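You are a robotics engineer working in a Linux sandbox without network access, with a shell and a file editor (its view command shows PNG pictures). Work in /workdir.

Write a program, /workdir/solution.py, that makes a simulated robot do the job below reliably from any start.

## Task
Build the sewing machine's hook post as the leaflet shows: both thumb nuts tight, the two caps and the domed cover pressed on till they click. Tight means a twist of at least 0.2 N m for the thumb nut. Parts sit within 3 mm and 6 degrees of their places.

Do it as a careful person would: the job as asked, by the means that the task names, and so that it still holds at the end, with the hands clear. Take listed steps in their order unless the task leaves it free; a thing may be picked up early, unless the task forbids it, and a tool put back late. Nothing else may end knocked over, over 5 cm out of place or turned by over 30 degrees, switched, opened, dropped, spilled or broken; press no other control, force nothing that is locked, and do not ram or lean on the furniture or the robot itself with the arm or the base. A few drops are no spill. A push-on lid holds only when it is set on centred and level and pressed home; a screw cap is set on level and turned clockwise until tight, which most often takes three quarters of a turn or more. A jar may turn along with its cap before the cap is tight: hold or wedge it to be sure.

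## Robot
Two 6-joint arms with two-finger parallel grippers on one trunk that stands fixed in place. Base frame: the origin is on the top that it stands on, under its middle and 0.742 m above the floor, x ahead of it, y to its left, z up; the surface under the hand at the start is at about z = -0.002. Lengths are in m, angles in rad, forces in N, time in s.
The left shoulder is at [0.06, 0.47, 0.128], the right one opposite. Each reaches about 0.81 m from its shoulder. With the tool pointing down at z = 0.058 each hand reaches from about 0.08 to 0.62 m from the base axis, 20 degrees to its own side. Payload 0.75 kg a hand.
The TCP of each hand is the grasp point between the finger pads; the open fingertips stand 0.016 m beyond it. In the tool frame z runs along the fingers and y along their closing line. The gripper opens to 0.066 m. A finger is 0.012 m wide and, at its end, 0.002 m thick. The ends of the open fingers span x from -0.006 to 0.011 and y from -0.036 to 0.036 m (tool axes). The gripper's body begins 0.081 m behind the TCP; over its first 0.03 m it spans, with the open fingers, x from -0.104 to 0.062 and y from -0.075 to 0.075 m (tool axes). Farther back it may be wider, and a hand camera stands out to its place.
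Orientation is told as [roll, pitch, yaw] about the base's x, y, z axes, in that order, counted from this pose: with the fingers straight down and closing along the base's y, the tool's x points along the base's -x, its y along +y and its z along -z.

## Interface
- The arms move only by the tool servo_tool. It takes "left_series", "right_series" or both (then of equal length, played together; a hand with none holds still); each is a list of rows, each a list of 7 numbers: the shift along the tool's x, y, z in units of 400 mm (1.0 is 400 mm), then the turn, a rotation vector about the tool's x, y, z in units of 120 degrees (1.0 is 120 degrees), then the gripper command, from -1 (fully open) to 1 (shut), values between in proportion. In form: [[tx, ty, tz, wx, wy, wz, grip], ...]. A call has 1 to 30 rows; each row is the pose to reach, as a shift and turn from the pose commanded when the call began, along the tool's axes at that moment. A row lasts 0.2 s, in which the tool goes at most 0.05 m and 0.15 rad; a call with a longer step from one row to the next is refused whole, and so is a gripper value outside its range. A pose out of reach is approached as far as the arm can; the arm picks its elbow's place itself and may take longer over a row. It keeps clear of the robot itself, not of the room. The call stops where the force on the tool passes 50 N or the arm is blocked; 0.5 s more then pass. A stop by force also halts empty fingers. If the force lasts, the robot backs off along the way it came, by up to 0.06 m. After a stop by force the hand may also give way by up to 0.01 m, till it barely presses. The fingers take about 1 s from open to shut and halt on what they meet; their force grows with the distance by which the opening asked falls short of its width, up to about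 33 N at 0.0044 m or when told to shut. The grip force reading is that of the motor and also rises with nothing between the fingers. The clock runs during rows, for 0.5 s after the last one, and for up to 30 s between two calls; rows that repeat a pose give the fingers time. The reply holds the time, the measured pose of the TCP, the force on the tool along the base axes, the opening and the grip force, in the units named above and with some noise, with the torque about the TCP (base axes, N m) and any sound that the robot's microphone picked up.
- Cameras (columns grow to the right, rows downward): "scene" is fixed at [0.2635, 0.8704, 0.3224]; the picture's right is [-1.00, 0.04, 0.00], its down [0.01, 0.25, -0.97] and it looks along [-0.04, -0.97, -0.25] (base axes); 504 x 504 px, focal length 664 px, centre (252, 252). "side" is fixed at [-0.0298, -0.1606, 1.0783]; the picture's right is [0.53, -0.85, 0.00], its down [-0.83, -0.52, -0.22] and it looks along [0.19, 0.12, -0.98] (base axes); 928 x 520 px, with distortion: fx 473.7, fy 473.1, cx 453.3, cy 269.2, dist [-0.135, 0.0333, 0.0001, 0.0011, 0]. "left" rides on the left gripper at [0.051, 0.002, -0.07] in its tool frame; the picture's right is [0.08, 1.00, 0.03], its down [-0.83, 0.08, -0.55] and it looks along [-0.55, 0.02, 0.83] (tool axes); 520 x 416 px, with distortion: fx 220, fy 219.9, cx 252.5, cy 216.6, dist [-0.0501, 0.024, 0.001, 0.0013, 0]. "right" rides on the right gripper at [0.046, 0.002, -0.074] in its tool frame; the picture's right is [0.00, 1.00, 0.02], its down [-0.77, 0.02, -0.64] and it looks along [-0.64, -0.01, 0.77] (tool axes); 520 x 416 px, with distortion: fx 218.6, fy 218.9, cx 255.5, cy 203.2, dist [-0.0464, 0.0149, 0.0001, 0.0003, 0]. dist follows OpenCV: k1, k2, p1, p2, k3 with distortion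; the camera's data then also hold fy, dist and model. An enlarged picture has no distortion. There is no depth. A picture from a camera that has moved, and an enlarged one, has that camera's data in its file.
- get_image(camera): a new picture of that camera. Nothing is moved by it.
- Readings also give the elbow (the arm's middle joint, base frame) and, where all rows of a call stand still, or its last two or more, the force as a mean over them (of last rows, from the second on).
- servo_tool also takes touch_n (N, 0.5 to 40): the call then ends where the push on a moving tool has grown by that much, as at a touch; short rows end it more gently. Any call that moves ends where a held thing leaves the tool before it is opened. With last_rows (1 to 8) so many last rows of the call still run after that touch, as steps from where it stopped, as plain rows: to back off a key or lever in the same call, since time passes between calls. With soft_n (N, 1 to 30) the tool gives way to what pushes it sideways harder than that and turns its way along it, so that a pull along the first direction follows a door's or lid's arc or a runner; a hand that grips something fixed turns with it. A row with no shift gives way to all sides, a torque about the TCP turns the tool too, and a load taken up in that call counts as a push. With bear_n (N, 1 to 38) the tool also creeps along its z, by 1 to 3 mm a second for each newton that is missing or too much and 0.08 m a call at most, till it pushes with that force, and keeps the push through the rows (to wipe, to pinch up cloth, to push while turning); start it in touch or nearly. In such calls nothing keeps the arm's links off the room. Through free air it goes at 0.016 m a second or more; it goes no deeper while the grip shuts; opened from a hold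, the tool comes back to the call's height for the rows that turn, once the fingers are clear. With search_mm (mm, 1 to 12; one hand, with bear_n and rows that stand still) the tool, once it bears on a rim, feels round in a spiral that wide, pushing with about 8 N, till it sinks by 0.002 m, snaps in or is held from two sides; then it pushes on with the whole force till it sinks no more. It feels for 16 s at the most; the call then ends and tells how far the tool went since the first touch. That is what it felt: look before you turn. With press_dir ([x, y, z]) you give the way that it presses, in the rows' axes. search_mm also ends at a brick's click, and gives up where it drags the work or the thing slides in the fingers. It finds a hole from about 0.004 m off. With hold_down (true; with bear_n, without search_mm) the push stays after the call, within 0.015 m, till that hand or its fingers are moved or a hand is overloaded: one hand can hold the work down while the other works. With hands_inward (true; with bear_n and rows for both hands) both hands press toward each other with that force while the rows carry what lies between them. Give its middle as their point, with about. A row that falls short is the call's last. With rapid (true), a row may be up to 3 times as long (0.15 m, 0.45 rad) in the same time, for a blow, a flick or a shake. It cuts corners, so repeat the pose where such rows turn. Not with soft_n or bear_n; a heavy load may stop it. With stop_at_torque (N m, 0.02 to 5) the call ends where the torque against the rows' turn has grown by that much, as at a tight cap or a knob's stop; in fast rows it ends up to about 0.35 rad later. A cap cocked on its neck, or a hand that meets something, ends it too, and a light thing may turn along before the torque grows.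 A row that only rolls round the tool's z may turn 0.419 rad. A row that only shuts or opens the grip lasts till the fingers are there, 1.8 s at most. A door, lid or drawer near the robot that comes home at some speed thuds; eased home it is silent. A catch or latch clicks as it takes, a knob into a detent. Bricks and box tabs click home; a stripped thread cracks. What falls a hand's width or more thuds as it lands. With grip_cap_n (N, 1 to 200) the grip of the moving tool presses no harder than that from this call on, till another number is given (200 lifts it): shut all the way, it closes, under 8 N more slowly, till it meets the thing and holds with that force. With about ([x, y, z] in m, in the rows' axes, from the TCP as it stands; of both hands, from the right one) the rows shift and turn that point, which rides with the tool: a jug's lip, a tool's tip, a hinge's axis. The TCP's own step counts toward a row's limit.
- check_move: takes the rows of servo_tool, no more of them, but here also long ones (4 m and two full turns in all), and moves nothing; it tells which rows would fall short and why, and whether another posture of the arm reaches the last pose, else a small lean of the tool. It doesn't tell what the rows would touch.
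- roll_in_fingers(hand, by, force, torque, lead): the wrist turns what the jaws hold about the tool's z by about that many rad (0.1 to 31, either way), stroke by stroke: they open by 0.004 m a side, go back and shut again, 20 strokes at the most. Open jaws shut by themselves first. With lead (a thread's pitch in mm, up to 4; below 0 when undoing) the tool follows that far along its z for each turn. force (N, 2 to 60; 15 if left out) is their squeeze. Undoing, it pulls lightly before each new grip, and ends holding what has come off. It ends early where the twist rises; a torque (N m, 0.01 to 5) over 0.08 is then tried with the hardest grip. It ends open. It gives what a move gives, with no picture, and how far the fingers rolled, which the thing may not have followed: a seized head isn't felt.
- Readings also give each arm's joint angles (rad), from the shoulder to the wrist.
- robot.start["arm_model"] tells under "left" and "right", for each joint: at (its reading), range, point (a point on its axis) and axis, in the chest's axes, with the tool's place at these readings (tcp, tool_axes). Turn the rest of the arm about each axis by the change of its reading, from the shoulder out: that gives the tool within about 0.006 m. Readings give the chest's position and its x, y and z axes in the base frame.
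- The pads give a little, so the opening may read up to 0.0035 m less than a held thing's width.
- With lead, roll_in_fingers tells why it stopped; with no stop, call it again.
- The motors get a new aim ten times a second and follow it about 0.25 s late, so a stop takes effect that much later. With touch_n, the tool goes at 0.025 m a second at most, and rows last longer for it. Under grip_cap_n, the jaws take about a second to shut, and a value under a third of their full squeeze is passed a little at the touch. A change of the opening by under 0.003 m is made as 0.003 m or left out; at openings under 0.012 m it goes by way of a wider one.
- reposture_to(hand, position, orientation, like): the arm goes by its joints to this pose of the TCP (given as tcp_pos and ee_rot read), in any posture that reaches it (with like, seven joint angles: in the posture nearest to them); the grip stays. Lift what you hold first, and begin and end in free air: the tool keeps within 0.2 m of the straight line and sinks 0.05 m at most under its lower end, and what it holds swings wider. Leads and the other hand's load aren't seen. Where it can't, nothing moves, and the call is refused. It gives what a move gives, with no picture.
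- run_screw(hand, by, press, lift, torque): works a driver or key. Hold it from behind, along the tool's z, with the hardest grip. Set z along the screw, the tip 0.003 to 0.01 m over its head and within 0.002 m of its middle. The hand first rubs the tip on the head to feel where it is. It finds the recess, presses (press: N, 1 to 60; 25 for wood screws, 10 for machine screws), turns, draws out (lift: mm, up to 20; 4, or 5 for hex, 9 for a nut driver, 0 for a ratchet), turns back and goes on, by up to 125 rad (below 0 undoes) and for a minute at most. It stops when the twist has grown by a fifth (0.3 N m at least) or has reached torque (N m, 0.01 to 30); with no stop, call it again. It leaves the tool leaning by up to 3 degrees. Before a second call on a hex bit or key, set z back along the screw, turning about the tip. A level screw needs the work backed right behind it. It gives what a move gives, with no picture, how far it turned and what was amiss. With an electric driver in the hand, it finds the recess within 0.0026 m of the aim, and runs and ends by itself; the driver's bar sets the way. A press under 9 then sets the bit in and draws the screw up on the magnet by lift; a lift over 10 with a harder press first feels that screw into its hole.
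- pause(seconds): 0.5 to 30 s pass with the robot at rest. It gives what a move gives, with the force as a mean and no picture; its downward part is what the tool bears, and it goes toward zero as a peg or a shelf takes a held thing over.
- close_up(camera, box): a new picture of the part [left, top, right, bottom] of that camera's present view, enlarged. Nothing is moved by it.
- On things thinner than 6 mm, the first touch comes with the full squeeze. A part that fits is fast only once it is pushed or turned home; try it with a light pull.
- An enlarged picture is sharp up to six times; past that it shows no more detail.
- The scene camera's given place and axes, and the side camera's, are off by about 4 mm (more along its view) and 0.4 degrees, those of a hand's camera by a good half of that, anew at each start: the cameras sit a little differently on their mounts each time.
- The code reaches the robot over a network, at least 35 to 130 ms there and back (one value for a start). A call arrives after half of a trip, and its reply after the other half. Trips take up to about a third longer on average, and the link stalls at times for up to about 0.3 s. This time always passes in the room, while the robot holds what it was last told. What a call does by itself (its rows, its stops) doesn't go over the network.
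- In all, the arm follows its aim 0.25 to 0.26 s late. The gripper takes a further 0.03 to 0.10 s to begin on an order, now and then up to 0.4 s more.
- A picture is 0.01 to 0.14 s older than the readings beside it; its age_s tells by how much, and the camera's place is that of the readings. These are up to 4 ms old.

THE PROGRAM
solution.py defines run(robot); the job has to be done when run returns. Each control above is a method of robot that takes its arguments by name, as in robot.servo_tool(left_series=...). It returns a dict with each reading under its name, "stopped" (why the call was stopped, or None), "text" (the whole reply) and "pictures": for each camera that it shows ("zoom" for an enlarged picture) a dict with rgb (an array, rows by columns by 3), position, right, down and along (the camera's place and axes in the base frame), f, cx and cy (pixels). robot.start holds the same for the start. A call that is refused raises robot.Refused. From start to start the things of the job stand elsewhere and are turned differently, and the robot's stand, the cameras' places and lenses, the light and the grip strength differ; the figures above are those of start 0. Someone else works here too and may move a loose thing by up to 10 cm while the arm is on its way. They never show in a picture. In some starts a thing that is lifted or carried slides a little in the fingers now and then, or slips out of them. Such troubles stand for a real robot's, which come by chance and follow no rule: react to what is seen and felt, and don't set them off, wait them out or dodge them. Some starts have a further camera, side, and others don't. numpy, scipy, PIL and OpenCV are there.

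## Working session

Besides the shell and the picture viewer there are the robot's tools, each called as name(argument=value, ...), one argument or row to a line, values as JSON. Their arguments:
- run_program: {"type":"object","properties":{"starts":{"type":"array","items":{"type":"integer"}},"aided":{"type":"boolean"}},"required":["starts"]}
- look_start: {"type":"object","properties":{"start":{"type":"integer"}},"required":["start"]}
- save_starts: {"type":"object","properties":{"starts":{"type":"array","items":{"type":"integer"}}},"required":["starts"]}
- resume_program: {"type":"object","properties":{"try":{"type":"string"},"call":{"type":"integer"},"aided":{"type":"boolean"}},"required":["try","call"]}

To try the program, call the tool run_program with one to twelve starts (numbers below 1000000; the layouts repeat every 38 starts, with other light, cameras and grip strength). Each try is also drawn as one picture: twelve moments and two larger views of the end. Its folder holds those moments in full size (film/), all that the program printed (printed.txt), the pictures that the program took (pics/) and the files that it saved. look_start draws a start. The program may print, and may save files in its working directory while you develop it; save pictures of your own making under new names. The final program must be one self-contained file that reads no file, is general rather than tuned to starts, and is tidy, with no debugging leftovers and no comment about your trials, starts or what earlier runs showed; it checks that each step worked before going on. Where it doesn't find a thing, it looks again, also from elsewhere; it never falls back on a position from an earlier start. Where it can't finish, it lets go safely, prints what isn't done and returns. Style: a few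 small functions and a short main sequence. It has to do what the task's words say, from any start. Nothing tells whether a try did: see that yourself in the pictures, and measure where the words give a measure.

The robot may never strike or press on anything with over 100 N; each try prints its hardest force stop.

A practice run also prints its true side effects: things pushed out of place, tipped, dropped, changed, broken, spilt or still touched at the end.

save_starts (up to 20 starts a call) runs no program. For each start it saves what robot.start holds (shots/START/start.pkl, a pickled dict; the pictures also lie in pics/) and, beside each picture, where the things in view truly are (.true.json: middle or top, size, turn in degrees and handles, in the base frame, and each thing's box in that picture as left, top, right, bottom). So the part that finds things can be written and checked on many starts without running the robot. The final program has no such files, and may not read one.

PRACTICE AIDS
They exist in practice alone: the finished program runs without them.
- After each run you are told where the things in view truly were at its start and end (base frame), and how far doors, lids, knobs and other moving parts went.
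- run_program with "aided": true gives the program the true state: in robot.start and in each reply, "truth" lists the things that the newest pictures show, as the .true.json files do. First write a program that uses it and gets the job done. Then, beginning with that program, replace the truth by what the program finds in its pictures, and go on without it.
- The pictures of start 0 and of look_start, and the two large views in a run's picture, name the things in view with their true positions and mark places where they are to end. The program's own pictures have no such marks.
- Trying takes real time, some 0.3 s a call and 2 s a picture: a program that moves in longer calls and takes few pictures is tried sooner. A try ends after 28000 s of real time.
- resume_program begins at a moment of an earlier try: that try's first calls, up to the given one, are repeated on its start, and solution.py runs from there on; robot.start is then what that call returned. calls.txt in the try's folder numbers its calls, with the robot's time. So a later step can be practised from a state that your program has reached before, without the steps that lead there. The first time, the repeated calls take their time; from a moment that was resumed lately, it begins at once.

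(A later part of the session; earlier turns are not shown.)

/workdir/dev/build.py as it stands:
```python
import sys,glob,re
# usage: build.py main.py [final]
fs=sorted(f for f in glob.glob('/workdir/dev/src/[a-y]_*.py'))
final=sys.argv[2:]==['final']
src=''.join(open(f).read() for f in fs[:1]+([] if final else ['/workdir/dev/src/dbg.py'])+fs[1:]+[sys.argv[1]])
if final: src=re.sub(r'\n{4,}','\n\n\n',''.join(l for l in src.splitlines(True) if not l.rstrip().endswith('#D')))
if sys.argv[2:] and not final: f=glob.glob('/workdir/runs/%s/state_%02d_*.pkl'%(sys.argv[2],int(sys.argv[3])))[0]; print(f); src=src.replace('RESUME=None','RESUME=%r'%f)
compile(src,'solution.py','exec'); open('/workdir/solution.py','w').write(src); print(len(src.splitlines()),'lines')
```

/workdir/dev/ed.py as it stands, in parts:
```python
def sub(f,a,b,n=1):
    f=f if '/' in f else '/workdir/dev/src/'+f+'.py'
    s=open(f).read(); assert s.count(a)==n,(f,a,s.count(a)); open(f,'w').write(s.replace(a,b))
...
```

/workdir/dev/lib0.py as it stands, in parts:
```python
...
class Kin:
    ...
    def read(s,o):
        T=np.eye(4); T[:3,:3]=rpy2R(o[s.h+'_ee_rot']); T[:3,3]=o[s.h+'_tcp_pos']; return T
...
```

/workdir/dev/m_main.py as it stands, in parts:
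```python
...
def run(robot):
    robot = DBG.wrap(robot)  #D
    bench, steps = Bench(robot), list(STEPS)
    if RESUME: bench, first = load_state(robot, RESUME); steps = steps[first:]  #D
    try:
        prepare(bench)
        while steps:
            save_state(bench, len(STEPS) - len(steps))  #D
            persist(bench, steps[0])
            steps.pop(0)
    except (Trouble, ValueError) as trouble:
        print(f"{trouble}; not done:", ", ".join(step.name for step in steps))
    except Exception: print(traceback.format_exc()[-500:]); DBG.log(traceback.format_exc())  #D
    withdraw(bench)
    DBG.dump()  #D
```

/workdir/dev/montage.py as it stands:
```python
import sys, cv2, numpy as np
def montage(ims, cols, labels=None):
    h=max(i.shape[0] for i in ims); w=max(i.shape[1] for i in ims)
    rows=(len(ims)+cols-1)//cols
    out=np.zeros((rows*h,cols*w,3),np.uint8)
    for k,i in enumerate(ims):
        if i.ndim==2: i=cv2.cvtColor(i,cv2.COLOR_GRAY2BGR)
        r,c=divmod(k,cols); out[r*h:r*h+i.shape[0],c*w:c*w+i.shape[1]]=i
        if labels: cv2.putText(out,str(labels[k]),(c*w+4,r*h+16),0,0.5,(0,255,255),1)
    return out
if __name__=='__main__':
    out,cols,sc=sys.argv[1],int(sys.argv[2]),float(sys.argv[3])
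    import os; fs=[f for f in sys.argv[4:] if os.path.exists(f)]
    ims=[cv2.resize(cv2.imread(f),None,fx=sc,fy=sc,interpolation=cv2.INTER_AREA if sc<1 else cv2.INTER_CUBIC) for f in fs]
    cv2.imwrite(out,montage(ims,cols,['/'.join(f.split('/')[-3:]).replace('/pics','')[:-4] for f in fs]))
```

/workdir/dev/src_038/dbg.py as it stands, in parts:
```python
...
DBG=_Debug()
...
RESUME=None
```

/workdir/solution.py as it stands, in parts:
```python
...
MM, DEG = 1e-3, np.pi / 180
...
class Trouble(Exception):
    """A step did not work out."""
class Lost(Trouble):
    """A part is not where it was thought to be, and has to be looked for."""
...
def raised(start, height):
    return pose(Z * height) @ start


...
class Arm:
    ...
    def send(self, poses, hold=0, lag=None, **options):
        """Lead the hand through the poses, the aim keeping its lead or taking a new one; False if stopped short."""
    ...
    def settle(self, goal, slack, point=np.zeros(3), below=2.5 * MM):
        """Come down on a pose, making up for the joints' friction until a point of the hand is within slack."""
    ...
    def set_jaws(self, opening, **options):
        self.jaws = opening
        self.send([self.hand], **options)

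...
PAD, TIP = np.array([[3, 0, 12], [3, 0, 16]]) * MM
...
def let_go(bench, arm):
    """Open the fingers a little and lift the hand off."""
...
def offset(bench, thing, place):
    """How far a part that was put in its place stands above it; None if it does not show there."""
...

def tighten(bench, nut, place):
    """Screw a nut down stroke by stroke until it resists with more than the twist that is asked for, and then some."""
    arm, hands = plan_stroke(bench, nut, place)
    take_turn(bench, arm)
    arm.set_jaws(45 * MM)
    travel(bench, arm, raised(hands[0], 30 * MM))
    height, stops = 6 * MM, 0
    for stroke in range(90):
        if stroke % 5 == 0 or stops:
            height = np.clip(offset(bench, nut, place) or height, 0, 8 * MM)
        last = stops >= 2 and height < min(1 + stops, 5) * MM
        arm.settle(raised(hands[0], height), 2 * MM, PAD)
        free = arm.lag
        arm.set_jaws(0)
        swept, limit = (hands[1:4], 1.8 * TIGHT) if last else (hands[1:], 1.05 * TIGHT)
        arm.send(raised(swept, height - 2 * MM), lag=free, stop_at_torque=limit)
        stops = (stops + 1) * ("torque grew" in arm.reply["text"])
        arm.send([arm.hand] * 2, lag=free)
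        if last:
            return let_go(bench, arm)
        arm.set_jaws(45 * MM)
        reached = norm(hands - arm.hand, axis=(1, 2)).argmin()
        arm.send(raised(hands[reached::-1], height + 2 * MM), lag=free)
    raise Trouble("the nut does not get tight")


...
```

```bash
cd /workdir && cat dev/src/a_head.py | sed -n 1,60p; cat dev/src/h_survey.py
```

```text
"""Builds the sewing machine's hook post with two arms and their hand cameras.

Both arms are first calibrated against the base plate, and the loose parts are found by matching
their edges in pictures from several sides. Then each part is taken, set in and checked in the
leaflet's order; the nuts are turned until they resist, and the caps pressed until they click.
"""
import itertools
from contextlib import suppress
from dataclasses import dataclass, replace
from functools import lru_cache
import resource, pickle, time, traceback  #D

import cv2
import numpy as np
from numpy.linalg import inv, norm
from scipy.optimize import least_squares
from scipy.spatial import ConvexHull
from scipy.spatial.transform import Rotation

MM, DEG = 1e-3, np.pi / 180
X, Y, Z = np.eye(3)
DOWN = np.diag([-1.0, 1, -1])


class Trouble(Exception):
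    """A step did not work out."""


class Lost(Trouble):
    """A part is not where it was thought to be, and has to be looked for."""

    def __init__(self, thing, what):
        super().__init__(f"the {thing.name} {what}")
        thing.astray = True


def thrice(action, *arguments):
    """Give an action three chances."""
    for _ in range(2):
        with suppress(Trouble):
            return action(*arguments)
    return action(*arguments)


# ---------------------------------------------------------------- poses

def pose(place=(0, 0, 0), turn=(0, 0, 0)):
    """A 4 x 4 pose from a place and a rotation vector or matrix."""
    turn, result = np.asarray(turn, float), np.eye(4)
    result[:3, :3] = turn if turn.ndim == 2 else cv2.Rodrigues(turn)[0]
    result[:3, 3] = place
    return result


def carry(by, points):
    """Points moved by one pose, or by each of a stack of poses."""
    points = np.asarray(points, float)
    shift = by[..., :3, 3] if points.ndim == 1 else by[..., None, :3, 3]
    return points @ np.swapaxes(by[..., :3, :3], -1, -2) + shift

# ---------------------------------------------------------------- finding the parts

ROUND = ["bush", "long shaft", "short shaft", "nut", "bearing", "hook", "bobbin", "bobbin cap", "wheel", "dome"]
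LARGE = ["column", "long shaft", "short shaft", "shaft block", "head plate", "wheel block"]
TINTS = {"nut": (-1.35, -0.05), "bobbin cap": (-1.05, -0.05), "short shaft": (-1.45, 0.05), "long shaft": (-0.1, 0.1),
         "head plate": (-0.35, -0.35), "bush": (-0.6, 0.95), "bearing": (-0.4, 0.45), "wheel": (-0.85, 1.2),
         "shaft block": (-0.4, 0.55), "wheel block": (-0.45, 0.65)}
VETO = -0.08
UPRIGHT, LYING, ON_SIDE, OVERTURNED = (0, 0, 0), (0, 90, 0), (90, 0, 0), (0, 180, 0)
IN_BLOCK = {"long shaft": (UPRIGHT, 6), "short shaft": (UPRIGHT, 6), "wheel": (LYING, 6.3)}
RESTS = {
    "bush": [UPRIGHT, (0, 78.4, 0), OVERTURNED],
    "long shaft": [(0, 94.1, 0)],
    "short shaft": [(0, 94.8, 0)],
    "column": [UPRIGHT, ON_SIDE],
    "nut": [UPRIGHT, LYING, (0, 71.5, 0), OVERTURNED],
    "head plate": [UPRIGHT, ON_SIDE, (-90, 0, 0)],
    **dict.fromkeys(["bearing", "hook", "bobbin", "bobbin cap", "wheel"], [UPRIGHT, LYING]),
    "needle cap": [UPRIGHT, LYING, ON_SIDE],
    "dome": [LYING, UPRIGHT, OVERTURNED],
}


def table_spots(bench):
    """Points all over the bare table."""
    grid = itertools.product(np.arange(-0.6, 0.61, 0.03), np.arange(-0.39, 0.37, 0.03), [0.01])
    spots, leaflet = carry(bench.origin, list(grid)), LEAFLET.moved(bench.origin @ pose(0.18 * Y), 0.55)
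    return spots[np.minimum(TRUNK.distance(spots, 0.01), leaflet.distance(spots, 0.01)) > 0]


def sharpness(eye, spots):
    """How well, from 0 to 1, things at the spots can be told from an eye."""
    sight = eye - spots
    return np.clip((0.65 - norm(sight, axis=-1)) / 0.2, 0, 1) * np.clip((unit(sight)[..., 2] - 0.45) / 0.25, 0, 1)


def overview(bench, spots, worth, earlier):
    """A wide picture, from a new place, that shows most of the spots by their worth."""
    options = []
    for arm, other in bench.arms, bench.arms[::-1]:
        fingers, stands = both_fingers(FINGER, WIDE - 12 * MM), sum(bench.screens(), other.bulk(hand=home(other)))
        targets = bench.random.choice(spots, 600, p=worth / worth.sum())
        for hand in vantages(bench, arm, targets, 0.24, 0.44, 35 * DEG)[:90]:
            eye, (x, y, z) = carry(hand, arm.mount[:3, 3]), carry(inv(hand @ arm.mount), spots).T
            central = (abs(x) < 1.05 * z) * (abs(y) < 0.8 * z) * np.sqrt(abs(z) / norm([x, y, z], axis=0))
            gains = worth * central * sharpness(eye, spots)
            clear = (stands + fingers.moved(hand) + arm.bulk(False, hand)).thickness(spots[gains > 0], eye) < MM
            novelty = min([1, *(norm(eye - view.eye) / 0.12 for view in earlier[-8:])])
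            options.append((gains[gains > 0] @ clear * novelty * (0.8 if parked(arm) else 1), arm, hand))
    if not options:
        raise Trouble("there is nowhere to look from")
    _, arm, hand = max(options, key=lambda option: option[0])
    take_turn(bench, arm)
    travel(bench, arm, hand)
    view = arm.look_around()
    view.screens += [other.bulk(other is not arm).moved(inv(view.camera)) for other in bench.arms]
    return view


def find_leaflet(bench, views):
    """The leaflet's bulk, from the lines behind the plate that best pass for its foot and its two sloping sides."""
    def support(frame, starts, run):
        points = carry(frame, np.reshape(starts, (-1, 1, 3)) + np.linspace(0, 1, 20)[:, None] * run).reshape(-1, 3)
        votes = np.zeros(len(points))
        for view in views:
            seen = view.shows(points, [TRUNK])
            if seen.any():
                pixels, along, _ = view.strokes(points[seen], frame[:3, :3] @ run / 20)
                votes[seen] += view.crossings(pixels, along, 3)[1].max(1) - 0.3
        return votes.reshape(len(fronts), -1, 20).sum(2)

    fronts, halves = np.arange(0.135, 0.2, 0.004), np.arange(0.1, 0.32, 0.003)
    plausible, slope, options = abs(halves[:, None] + halves - 0.415) < 0.035, np.array([0, 0.205, 0.29]), []
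    for turn in np.arange(-3, 4, 1.5) * DEG:
        frame = bench.origin @ pose(turn=Z * turn)
        foot = support(frame, [(-0.16, y, 0) for y in fronts], 0.32 * X)
        left, right = (support(frame, [(s * x, y, 0) for y in fronts for x in halves], 0.8 * slope) for s in (-1, 1))
        scores = np.where(plausible, (foot + left)[:, :, None] + right[:, None], -np.inf)
        y, a, b = np.unravel_index(scores.argmax(), scores.shape)
        ends = np.array([[-halves[a] - 4 * MM, fronts[y] - 4 * MM, 0], [halves[b] + 4 * MM, fronts[y] - 4 * MM, 0]])
        options.append((scores.max(), carry(frame, np.r_[ends - 0.01 * Z, ends + slope, ends + slope * Y])))
    return bulk_of(max(options, key=lambda option: option[0])[1])


def rests(bench, name, tilt, lift=0, count=None):
    """Poses of a thing on the table, with its middle over the base frame's origin, turned every way."""
    rest = pose(turn=np.array(tilt) * DEG)
    corners = carry(rest, bench.shape(name).corners)
    low, high = corners.min(0), corners.max(0)
    rest[:3, 3] = *-(low + high)[:2] / 2, bench.level + lift * MM * bench.scale - low[2]
    count = 1 if name in ROUND and abs(rest[2, 2]) > 0.99 else count or int(12 + 260 * (high - low)[:2].max())
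    return [pose(turn=Z * 2 * np.pi * k / count) @ rest for k in range(count)]


def likely_rests(bench, name, fallen):
    """How a thing is laid out and, if it may have fallen, how else it can lie."""
    ways = [IN_BLOCK[name]] if name in IN_BLOCK else []
    ways += [(tilt, 0) for tilt in RESTS.get(name, [UPRIGHT])]
    return [rest for way in (ways if fallen else ways[:1]) for rest in rests(bench, name, *way)]


def busy_pixels(bench, view, known):
    """Pixels, on a coarse grid, with edges where the table should be bare."""
    strength = cv2.dilate(edge_map(view, 3).max(0), np.ones((5, 5)))
    pixels = np.argwhere(strength[2::5, 2::5] > 0.6)[:, ::-1] * 15 + 7
    rays = np.c_[(pixels - view.centre) / view.f, np.ones(len(pixels))] @ view.camera[:3, :3].T
    points = view.eye + rays * (bench.level + 5 * MM - view.eye[2]) / np.minimum(rays[:, 2:], -0.01)
    x, y, _ = carry(inv(bench.origin), points).T
    bare = (abs(x) < 0.62) & (abs(y + 0.02) < 0.39) & (sharpness(view.eye, points) > 0)
    for shift in np.array([X, -X, Y, -Y]) * 6 * MM:
        bare[bare] = view.shows(points[bare] + shift, known)
    return pixels[bare]


def fit_on_table(view, shape, guess, others=(), blur=4, doubt=spread([5, 5, 2], [0.5, 0.5, 5])):
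    """A fit whose doubt is told along the base frame's axes."""
    upright = pose(turn=guess[:3, :3])
    match = fit([view], shape.moved(upright), pose(guess[:3, 3]), doubt, others, blur)
    match.pose = match.pose @ upright
    return match


def likeness(view, thing):
    """How well, from 0 to 1, a thing's lightness and redness against the table agree with its kind."""
    inner = view.project(thing.body.edges[:, 0] - MM * thing.body.edges[:, 2:].sum(1))
    outer = view.project(thing.pose[:3, 3] + turns(Z, np.arange(60)) @ X * np.linspace(0.04, 0.1, 60)[:, None])
    own, around = (cv2.remap(view.tone, pixels[None].astype(np.float32), None, cv2.INTER_LINEAR)[0] + 5
                   for pixels in (inner, outer))
    ratio = np.log(np.median(own, axis=0) / np.percentile(around, 70, axis=0))
    light, red = TINTS.get(thing.name, (-0.15, 0))
    thing.tint = ratio.mean(), ratio[0] - ratio[2]  #D
    misses = (ratio.mean() - light) / 0.8, (ratio[0] - ratio[2] - red) / (0.25 + 0.3 * max(red, 0))
    return np.exp(-sum(miss ** 4 for miss in misses))


def judge(view, guess, screens, blur):
    """How much a picture speaks for (above 0) or against a guess, with what length of edge, and the thing as seen."""
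    match = fit_on_table(view, guess.shape, guess.pose, [MATS, *screens], blur)
    thing = replace(guess, pose=match.pose)
    merit = match.quality * min(likeness(view, thing) + 0.5, 1) - (0.66 if thing.name == "bobbin cap" else 0.5)
    thing.q = match.quality  #D
    return merit * (view.shows(thing.body.edges[::5, 0] + 8 * MM * Z, screens).mean() > 0.6), match.length, thing


def candidates(bench, view, name, pixels, screens, fallen):
    """What the picture says of the most likely things of one kind around the pixels."""
    shape, guesses, tried = bench.shape(name), [], []
    slack = 5 if np.ptp(shape.corners, axis=0)[:2].max() > 0.1 else 3
    cells = (np.unique(pixels // (30 * slack), axis=0) + 0.5) * 30 * slack
    for rest in likely_rests(bench, name, fallen):
        middle = carry(rest, shape.edges[:, 0].mean(0))
        guesses += [pose(view.hit(cell, middle) - middle) @ rest for cell in cells]
    for _, guess in sweep(view, shape, guesses, 19 * slack, slack, keep=40):
        if len(tried) < 16 and sum(norm((guess - other)[:3, 3]) < 15 * MM for other in tried) < 2:
            tried.append(guess)
            yield judge(view, Thing(name, shape, guess), screens, 1.5 * slack)


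def lookalikes(thing):
    """The other ways round that the dome may lie, its outline being nearly square."""
    pivot, quarters = carry(thing.pose, 20 * MM * Z), (1, 2, 3) if thing.name == "dome" else ()
    return [replace(thing, pose=pose(pivot, Z * k * np.pi / 2) @ pose(-pivot) @ thing.pose) for k in quarters]


def spot_things(bench, view, names, fallen):
    """The things that best explain one wide picture, the large ones first, and what those suggest."""
    things = []
    for group in [n for n in LARGE if n in names], [n for n in SHAPES if n in names and n not in LARGE]:
        screens = bench.screens() + [t.body for t in things]
        pixels = busy_pixels(bench, view, screens)
        claims = [claim for name in group for claim in candidates(bench, view, name, pixels, screens, name in fallen)]
        for merit, _, thing in sorted(claims, key=lambda claim: -(claim[0] + 0.05) * claim[1]):
            wanted = sum(t.name == thing.name for t in things) <= names.count(thing.name)
            if merit > 0 and wanted and not any(map(thing.overlaps, bench.known + things)):
                things.append(thing)
    slot, shafts = pose(19 * MM * bench.scale * Z, 90 * DEG * Y), ["long shaft", "short shaft"]
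    return (things + [turned for t in things for turned in lookalikes(t)]
            + [Thing(name, bench.shape(name), t.pose) for t in things if t.name in shafts for name in shafts]
            + [Thing("wheel", bench.shape("wheel"), t.pose @ slot)
               for t in bench.known + things if t.name == "wheel block"])


def vote(bench, view, hunch):
    """How much a picture speaks for a hunch that came from another one, and the thing as it shows there."""
    if sharpness(view.eye, hunch.middle) < 0.1 or not view.inside(view.project(hunch.middle)):
        return 0, hunch
    screens = bench.screens([t for t in bench.loose if t.overlaps(hunch)])
    guesses = [nudge(hunch.pose, np.r_[0, 0, 0, Z * a * DEG]) for a in (0, -6, 6)]
    guess = sweep(view, hunch.shape, guesses, 10 * MM * view.f / norm(view.eye - hunch.middle), 3)[0][1]
    merit, _, seen = judge(view, replace(hunch, pose=guess), screens, 4.5)
    return max(merit, VETO), seen


def poll(bench, hunches, views):
    """Let each picture that has not yet done so vote on each hunch."""
    for index, view in enumerate(views):
        for hunch, votes in hunches.items():
            if len(votes) == index:
                votes.append(vote(bench, view, hunch))


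def settle_on(bench, sought, hunches):
    """Take for each thing that is sought the best hunch that two pictures support and nothing else claims.

    The longer the search has lasted, the more a picture counts that is merely not against a hunch.
    """
    def merits(hunch):
        plain = np.array([merit for merit, _ in hunches[hunch]])
        return plain + 0.01 * max(len(plain) - 9, 0) * (plain != 0) * (plain > VETO)

    for thing in sought:
        thing.astray = True
    for hunch in sorted(hunches, key=lambda hunch: (hunch.name not in LARGE, -merits(hunch).sum())):
        seen = hunches[hunch][merits(hunch).argmax()][1]
        free = not any(map(seen.overlaps, bench.known)) and sum(map(seen.matches, bench.mirages)) < 2
        if free and merits(hunch).sum() > 0.18 and (merits(hunch) > 0).sum() > 1:
            for thing in [t for t in sought if t.astray and t.name == hunch.name][:1]:
                thing.pose, thing.rise, thing.astray, thing.stuck = seen.pose, seen.rise, False, False


def survey(bench):
    """Look over the table until each thing that is astray has been found."""
    def around(things, width):
        return sum(np.exp(-(norm(spots[:, :2] - t.middle[:2], axis=1) / width) ** 2) for t in things)

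    sought, spots, views, hunches = [t for t in bench.loose if t.astray], table_spots(bench), [], {}
    looks, first, bench.unseen = np.zeros(len(spots)), bench.leaflet is None, [HEADROOM]
    likely = around(sought[:1], 0.39 if first else 0.22) + 0.01
    while names := [t.name for t in sought if t.astray]:
        if len(views) == 24:
            raise Trouble("not found: " + ", ".join(names))
        hints = [h for h, votes in hunches.items() if h.name in names and sum(v[0] for v in votes) > 0]
        worth = likely * 0.2 ** looks + 10 * around(hints, 0.045) * 0.3 ** looks
        views.append(thrice(overview, bench, spots, worth, views))
        bench.leaflet = find_leaflet(bench, views[:10]) if first else bench.leaflet
        for thing in spot_things(bench, views[-1], names, [t.name for t in sought if t.handled or len(views) > 9]):
            if not any(map(thing.matches, hunches)):
                hunches[thing] = []
        poll(bench, hunches, views)
        settle_on(bench, sought, hunches)
        looks += views[-1].shows(spots, bench.screens()) * sharpness(views[-1].eye, spots)
        DBG.pano(bench, views[-1], len(views), [t.name for t in sought if t.astray], hunches)  #D
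    bench.unseen = []
```

```bash
cd /workdir && cat runs/03[2-7]_*/log.txt | grep ' twist ' | awk '{print int($NF)}' | sort -n | uniq -c | tr '\n' ';'; python3 - <<'E'
exec(open('/workdir/dev/ed.py').read())
import inspect
print(open('/workdir/dev/ed.py').read())
E
```

```text
      4 0;      1 21;      4 22;    179 23;    690 24;    827 25;    555 26;    652 27;     26 28;def sub(f,a,b,n=1):
    f=f if '/' in f else '/workdir/dev/src/'+f+'.py'
    s=open(f).read(); assert s.count(a)==n,(f,a,s.count(a)); open(f,'w').write(s.replace(a,b))
def fun(f,name,new):
    """replace a top-level def/class (or an indented def when name starts with spaces) by new text"""
    import re
    f=f if '/' in f else '/workdir/dev/src/'+f+'.py'
    s=open(f).read(); ind=name[:len(name)-len(name.lstrip())]
    m=re.search(r'^%s(def|class) %s\b.*?\n(?=\n+%s\S|\n*\Z)'%(ind,name.strip(),' {0,%d}'%len(ind)),s,re.S|re.M); assert m,name
    open(f,'w').write(s[:m.start()]+new.strip('\n')+'\n'+s[m.end():])
```

```bash
cd /workdir && grep -B6 -A4 ' twist .* 0\(\.[0-9]*\)\?$' runs/03[2-7]_*/log.txt | cut -c6-230 | head -70
```

```text
032_start14/log.txt-[777 1401s 1319r] twist 28 0 0.1546 24.8
032_start14/log.txt-[783 1410s 1327r]     l 12 {'stop_at_torque': 0.21000000000000002} [327.2 128.5  55. ] F [2.  3.3 5. ] T [0.02, 0.18, -0.37] w 24.8 33.1 stopped in row 3 (left hand): the torque grew by the amount asked; t
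032_start14/log.txt-[783 1410s 1327r] twist 29 1 -0.1313 24.8
032_start14/log.txt-[787 1414s 1330r] align 0.7079 [ 0.07  1.83 -1.89  0.11  0.22  2.86]
032_start14/log.txt-[787 1414s 1330r] CHECK nut 0.4575 1124 [ 0.02 -0.25  1.45] [-0.11  0.64  0.  ]
032_start14/log.txt-[792 1424s 1342r]     l 12 {'stop_at_torque': 0.21000000000000002} [343.6 138.3  50.5] F [ 3.8 -2.8  0.2] T [0.02, 0.05, -0.04] w 0 24.2 stopped in row 12 (left hand): the held thing left the tool; the com
032_start14/log.txt:[792 1424s 1342r] twist 30 0 -0.002493 0
032_start14/log.txt-[799 1435s 1351r]     l 12 {'stop_at_torque': 0.21000000000000002} [327.8 130.4  56.8] F [2.3 1.8 3.7] T [-0.01, 0.24, -0.49] w 24.8 32.8 stopped in row 4 (left hand): the torque grew by the amount asked; 
032_start14/log.txt-[799 1435s 1351r] twist 31 1 -0.1737 24.8
032_start14/log.txt-[803 1438s 1354r] align 0.7285 [ 0.31  1.97 -1.83  0.06  0.23  1.11]
032_start14/log.txt-[803 1438s 1355r] CHECK nut 0.4693 1142 [-0.2  -0.18  1.44] [-0.36  0.44  0.  ]

032_start16/log.txt-[876 1464s 1433r] CHECK nut 0.6572 1197 [ 0.49 -0.32  1.32] [-0.27 -1.21  0.  ]
032_start16/log.txt-[879 1469s 1438r]     l 14 {'stop_at_torque': 0.21000000000000002} [367.   32.7  57.4] F [ 1.1  0.2 -0.5] T [0.01, 0.12, -0.02] w 25.5 32.7 stopped in row 5 (left hand): the torque grew by the amount asked
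032_start16/log.txt-[879 1469s 1438r] twist 19 2 0.03209 25.5
032_start16/log.txt-[883 1473s 1444r] align 0.7139 [ 0.63 -0.28  0.78  0.    0.27 -1.29]
032_start16/log.txt-[883 1473s 1444r] CHECK nut 0.6684 1219 [ 0.69 -0.35  1.23] [-0.   -1.11  0.  ]
032_start16/log.txt-[885 1480s 1453r]     l 14 {'stop_at_torque': 0.36000000000000004} [348.9  21.9  62.4] F [-2.8  1.7 -0.8] T [-0.07, 0.03, 0.08] w 0 18.3 stopped in row 13 (left hand): the held thing left the tool; the com
032_start16/log.txt:[885 1480s 1453r] twist 20 0 0.06166 0
032_start16/log.txt-[889 1486s 1457r] STEP 7
032_start16/log.txt-[889 1486s 1457r] mem 321
032_start16/log.txt-[889 1486s 1457r] plan head plate 0.9992 via 0 right 3 lean -15
032_start16/log.txt-[894 1497s 1464r] pre head plate 0.7849 [-0.11 -1.07  1.88 -5.5  -6.64  0.92]

032_start2/log.txt-[752 1290s 1254r] CHECK nut 0.4682 1195 [ 0.19 -0.12  1.74] [-0.13  0.31  0.  ]
032_start2/log.txt-[756 1299s 1265r]     l 14 {'stop_at_torque': 0.21000000000000002} [372.5 182.2  54.1] F [ 9.8 -3.1  2.8] T [0.09, 0.26, -0.2] w 24.4 31.1 stopped in row 14 (left hand): the torque grew by the amount asked;
032_start2/log.txt-[756 1299s 1265r] twist 20 2 0.008097 24.4
032_start2/log.txt-[760 1305s 1271r] align 0.7134 [ 0.05 -0.88  0.77 -0.07  0.04  0.94]
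032_start2/log.txt-[760 1305s 1271r] CHECK nut 0.4763 1212 [ 0.38  0.   -0.16] [-0.7  -0.38  0.  ]
032_start2/log.txt-[763 1312s 1281r]     l 14 {'stop_at_torque': 0.36000000000000004} [368.5 196.7  52.1] F [-0.1  0.2  0.1] T [-0.04, 0.1, -0.04] w 0 24.2 stopped in row 12 (left hand): the held thing left the tool; the comm
032_start2/log.txt:[763 1312s 1281r] twist 21 0 -0.01791 0
032_start2/log.txt-[767 1319s 1284r] STEP 7
032_start2/log.txt-[767 1319s 1284r] mem 338
032_start2/log.txt-[767 1319s 1284r] plan head plate 1.24 via 0 left 0 lean -30
032_start2/log.txt-[771 1328s 1289r] pre head plate 0.659 [  1.35  -1.79  -0.21 -10.18  -6.85  -0.8 ]

033_start29/log.txt-[714 1288s 1317r] twist 21 0 -0.2768 24.5
033_start29/log.txt-[722 1303s 1330r]     l 12 {'stop_at_torque': 0.21000000000000002} [298.9 120.8  49.6] F [ 5.9 -2.5  4.2] T [0.18, 0.21, -0.32] w 24.5 33.1 stopped in row 10 (left hand): the torque grew by the amount aske
033_start29/log.txt-[722 1303s 1330r] twist 22 1 -0.04534 24.5
033_start29/log.txt-[726 1308s 1335r] align 0.74 [ 0.82  0.27 -0.57 -0.21  0.14  3.55]
033_start29/log.txt-[726 1308s 1335r] CHECK nut 0.5027 1178 [ 0.11 -0.34  0.92] [-0.51 -0.51  0.  ]
033_start29/log.txt-[729 1316s 1346r]     l 12 {'stop_at_torque': 0.21000000000000002} [312.5 133.5  47.7] F [ 3.5 -2.1  0. ] T [0.11, 0.1, -0.09] w 0 25.6 stopped in row 12 (left hand): the held thing left the tool; the comm
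033_start29/log.txt:[729 1316s 1346r] twist 23 0 0.03007 0
033_start29/log.txt-[736 1326s 1354r]     l 12 {'stop_at_torque': 0.21000000000000002} [290.  122.   48.8] F [ 3.  -0.4  2.8] T [-0.01, -0.01, -0.52] w 25.3 32.7 stopped in row 3 (left hand): the torque grew by the amount ask
033_start29/log.txt-[736 1326s 1354r] twist 24 1 -0.3729 25.3
033_start29/log.txt-[740 1329s 1358r] align 0.7786 [ 0.85  0.02 -0.76 -0.23  0.08  4.32]
033_start29/log.txt-[740 1329s 1358r] CHECK nut 0.4951 1157 [-0.14 -0.26  0.92] [-0.3  -1.08  0.  ]
```

```bash
cd /workdir && python3 - <<'E'
exec(open('/workdir/dev/ed.py').read())
sub('k_work','''def tighten(bench, nut, place):''','''def grip_nut(bench, arm, nut, place, hand):
    """Shut the fingers on a nut; gives the lag to turn it with, which must not lift it off its stud."""
    before = arm.lag
    arm.settle(hand, 2 * MM, PAD)
    lag = arm.lag
    lag[1] = max(lag[1], before[1])  # a shoulder that sticks while it is aimed up would jump once the arm swings
    arm.set_jaws(0, lag=lag)
    if arm.opening > 15 * MM:
        return lag
    let_go(bench, arm)
    if offset(bench, nut, place) is None:
        raise Lost(nut, "has come off its stud")
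    raise Trouble("the fingers missed the nut")


def tighten(bench, nut, place):''')
sub('k_work','''        arm.settle(raised(hands[0], height), 2 * MM, PAD)
        free = arm.lag
        arm.set_jaws(0)
''','''        free = grip_nut(bench, arm, nut, place, raised(hands[0], height))
''')
E
ls runs/042_start3802/state_05*; python3 dev/build.py dev/m_main.py 042_start3802 5 && python3 - <<'E'
s=open('/workdir/solution.py').read()
a="        swept, limit = (hands[1:4]"
assert a in s
s=s.replace(a,"        if not hasattr(DBG,'once'): DBG.once=1; free=free-[0,.045,0,0,0,0]; arm.send([arm.hand]*3,lag=free)\n"+a)
s=s.replace("            steps.pop(0)\n","            steps.pop(0)\n            if len(steps) == 8: break\n")
open('/workdir/solution.py','w').write(s)
E
```

```text
runs/042_start3802/state_05_418.pkl
/workdir/runs/042_start3802/state_05_418.pkl
1880 lines
```

resume_program(
  try="042_start3802",
  call=418,
  aided=true,
)

```text
start 3802: the program ran to its end; ended at 1515 s after 480 calls; force stops 0; side effects: none; picture: runs/046_start3802/film.png
truly, at the start (base frame, m): flanged bush middle [0.438, 0.053, 0.01], turned 22.0 degrees; short feed shaft middle [0.456, -0.299, 0.069], turned -13.0 degrees; flanged bush middle [0.211, 0.356, 0.01], turned -82.0 degrees; long hook shaft middle [0.493, -0.368, 0.078], turned 168.0 degrees; post column middle [0.463, 0.406, 0.053], turned -101.0 degrees; head plate middle [0.333, -0.081, 0.012], turned -72.0 degrees; ball bearing middle [0.441, -0.113, 0.0], turned -117.0 degrees; rotary hook middle [0.265, 0.515, 0.01], turned -96.0 degrees; green bobbin middle [0.337, 0.554, 0.002], turned -157.0 degrees; feed wheel middle [0.359, 0.281, 0.015], turned 88.0 degrees; thumb nut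 middle [0.231, 0.26, 0.009], turned 66.0 degrees; thumb nut middle [0.33, 0.404, 0.009], turned -1.0 degrees; bobbin cap middle [0.169, -0.208, 0.001], turned -92.0 degrees; needle plate cap middle [0.457, 0.124, 0.004], turned 60.0 degrees; domed cover middle [0.265, 0.008, 0.017], turned -137.0 degrees; slotted block middle [0.36, 0.281, 0.004], turned -92.0 degrees
truly, at the end (base frame, m): short feed shaft middle [0.357, 0.111, 0.076], turned 0.0 degrees; long hook shaft middle [0.355, 0.074, 0.085], turned -79.0 degrees; post column middle [0.356, 0.092, 0.08], turned 88.0 degrees; head plate middle [0.333, -0.081, 0.012], turned -72.0 degrees; ball bearing middle [0.441, -0.113, 0.0], turned -117.0 degrees; rotary hook middle [0.265, 0.515, 0.01], turned -96.0 degrees; green bobbin middle [0.337, 0.554, 0.002], turned -157.0 degrees; feed wheel middle [0.359, 0.281, 0.015], turned 88.0 degrees; thumb nut middle [0.353, 0.012, 0.044], turned -117.0 degrees; thumb nut middle [0.359, 0.172, 0.044], turned 47.0 degrees; bobbin cap middle [0.169, -0.208, 0.001], turned -92.0 degrees; needle plate cap middle [0.457, 0.124, 0.004], turned 60.0 degrees; domed cover middle [0.265, -0.017, 0.017], turned -64.0 degrees; slotted block middle [0.36, 0.281, 0.004], turned -92.0 degrees; shaft block middle [0.466, -0.335, 0.012], turned 117.0 degrees
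the nut has come off its stud
```

```bash
cd /workdir && dev/sk 046_start3802 5 6 | cut -c1-900; grep "twist\|stopped" runs/046_start3802/log.txt | grep -v "twist [0-9]* 0" | cut -c1-200; dev/vf 046; python3 dev/montage.py /tmp/m.png 3 0.8 $(ls runs/046_start3802/v*trouble*) runs/046_start3802/film/11*
```

```text
418 plan nut 1.82 via 0 left 0 lean 0 pre0.52 pre0.55 w25.2/26.3 L(0.55 x-0.1 z0.1 r0) 16.6:-3 18.3:2 14.1:1 12.6:1 9.3:0 6.0:3 5.9:10 L(0.54 x-0.1 z0.1 r6) =6.1 @453
      C(0.54 6.5) C(0.64 6.2) C(0.11 10.1) !!483 the nut has come off its stud  <WHERE []> <SURVEY 2 []>
509 plan nut 7.204 via 31 left 1 lean -45 pre0.56 pre0.60 w16.4/17.6 A(0.00 0.0,0.0,0.0) A(0.00 0.0,0.0,0.0) 3.3:2 0.1:2 -0.0:7(-2,2) 0.0:12(-2,3) -0.7:14(-1,2) A(0.00 0.0,0.0,0.0) L(0.70 x0.2 z-0.3 r55) =-0.4 @541
     
544 plan nut 1.643 via 0 right 2 lean 60 pre0.61 pre0.60 w24.8/26.3 15.9:2 12.5:2 10.2:1 6.2:1 5.3:4 5.3:6 5.3:12 =5.9 @584
      C(0.56 6.2) C(0.58 5.7) C(0.68 4.3) C(0.66 2.9) C(0.65 1.4) C(0.62 0.6) C(0.66 0.9)
714 plan nut 0.4177 via 0 left 0 lean -15 pre0.54 pre0.56 w25.2/26.3 16.4:3 13.8:3 11.3:2 7.4:2 5.5:9 5.5:13 5.3:13 =5.5 @746
      C(0.57 6.0) C(0.48 7.0) C(0.50 5.6) C(0.50 4.0) C(0.51 2.7) C(0.51 2.4) C(0.46 2.1)
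[695 1130s 762r]     r 14 {'stop_at_torque': 0.21000000000000002} [352.1  14.2  58.4] F [-1.4 -0.9  0.5] T [0.07, -0.2, -0.09] w 24.8 32.3 stopped in row 9 (right hand): the torque grew by the amount 
[695 1130s 762r] twist 17 1 0.01136 24.8
[703 1140s 770r]     r 14 {'stop_at_torque': 0.21000000000000002} [353.5  12.   57.6] F [-6.9 -4.2 -4.8] T [0.19, 0.03, -0.29] w 25.2 33.1 stopped in row 2 (right hand): the torque grew by the amount 
[703 1140s 770r] twist 18 2 -0.1997 25.2
[710 1148s 779r]     r 6 {'stop_at_torque': 0.36000000000000004} [351.9  13.8  58. ] F [-4.4 -2.8  0.6] T [0.1, -0.13, -0.09] w 24.8 32.5 stopped in row 5 (right hand): the torque grew by the amount a
[710 1148s 779r] twist 19 3 -0.002651 24.8
[875 1480s 1044r]     l 14 {'stop_at_torque': 0.21000000000000002} [354.2 182.4  57.5] F [1.4 3.6 5.2] T [-0.11, 0.29, -0.57] w 24.8 33.1 stopped in row 4 (left hand): the torque grew by the amount as
[875 1480s 1044r] twist 19 1 -0.1739 24.8
[883 1492s 1057r]     l 14 {'stop_at_torque': 0.21000000000000002} [355.5 182.9  56.8] F [2.6 3.1 4.3] T [-0.05, 0.24, -0.52] w 24.8 33 stopped in row 4 (left hand): the torque grew by the amount aske
[883 1492s 1057r] twist 20 2 -0.1913 24.8
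046_start3802 last step 6 snaps [] other [] nuts [('19', '3', '-0.002651'), ('21', '0', '0.1385')] ['5@483 the nut has come off its stud ']ls: cannot access 'runs/046_start3802/v*trouble*': No such file or directory
```

View /tmp/m.png

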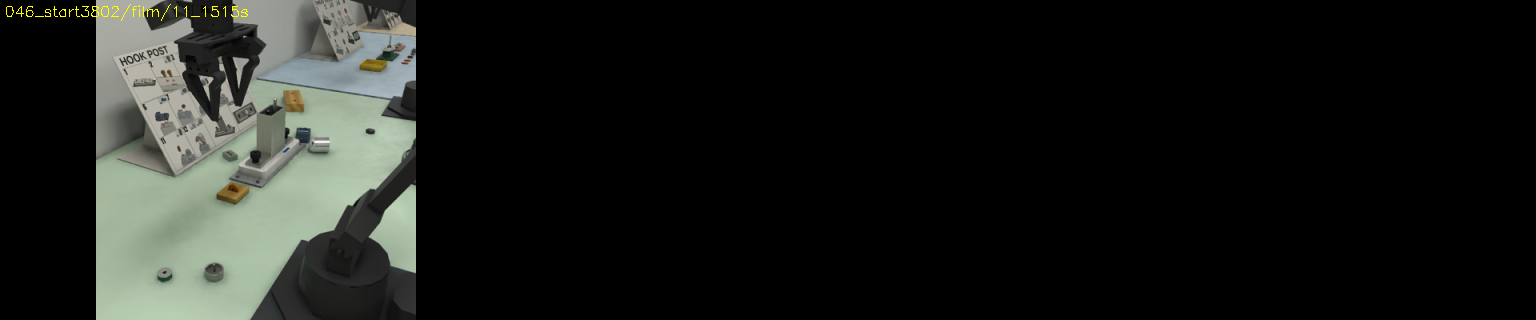

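```bash
cd /workdir && python3 dev/build.py dev/m_main.py final && python3 dev/lint.py; grep -c "DBG\|RESUME\|open(" solution.py; diff /tmp/final_038.py solution.py; cp solution.py /tmp/final_047.py
```

```text
1752 lines
undefined set()
158 functions; longest [(22, 'tighten'), (23, 'find_leaflet'), (23, 'locate'), (25, 'plan'), (26, 'sink'), (29, 'route')]
long lines Counter({120: 3})
['except Lost:  # it may well have dropped into its place; the next look tells', 'lag[1] = max(lag[1], before[1])  # a shoulder that sticks while it is aimed up would jump once the arm swings']
blank runs 0
0
1575a1576,1590
> def grip_nut(bench, arm, nut, place, hand):
>     """Shut the fingers on a nut; gives the lag to turn it with, which must not lift it off its stud."""
>     before = arm.lag
>     arm.settle(hand, 2 * MM, PAD)
>     lag = arm.lag
>     lag[1] = max(lag[1], before[1])  # a shoulder that sticks while it is aimed up would jump once the arm swings
>     arm.set_jaws(0, lag=lag)
>     if arm.opening > 15 * MM:
>         return lag
>     let_go(bench, arm)
>     if offset(bench, nut, place) is None:
>         raise Lost(nut, "has come off its stud")
>     raise Trouble("the fingers missed the nut")
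> 
> 
1587,1589c1602
<         arm.settle(raised(hands[0], height), 2 * MM, PAD)
<         free = arm.lag
<         arm.set_jaws(0)
---
>         free = grip_nut(bench, arm, nut, place, raised(hands[0], height))
```

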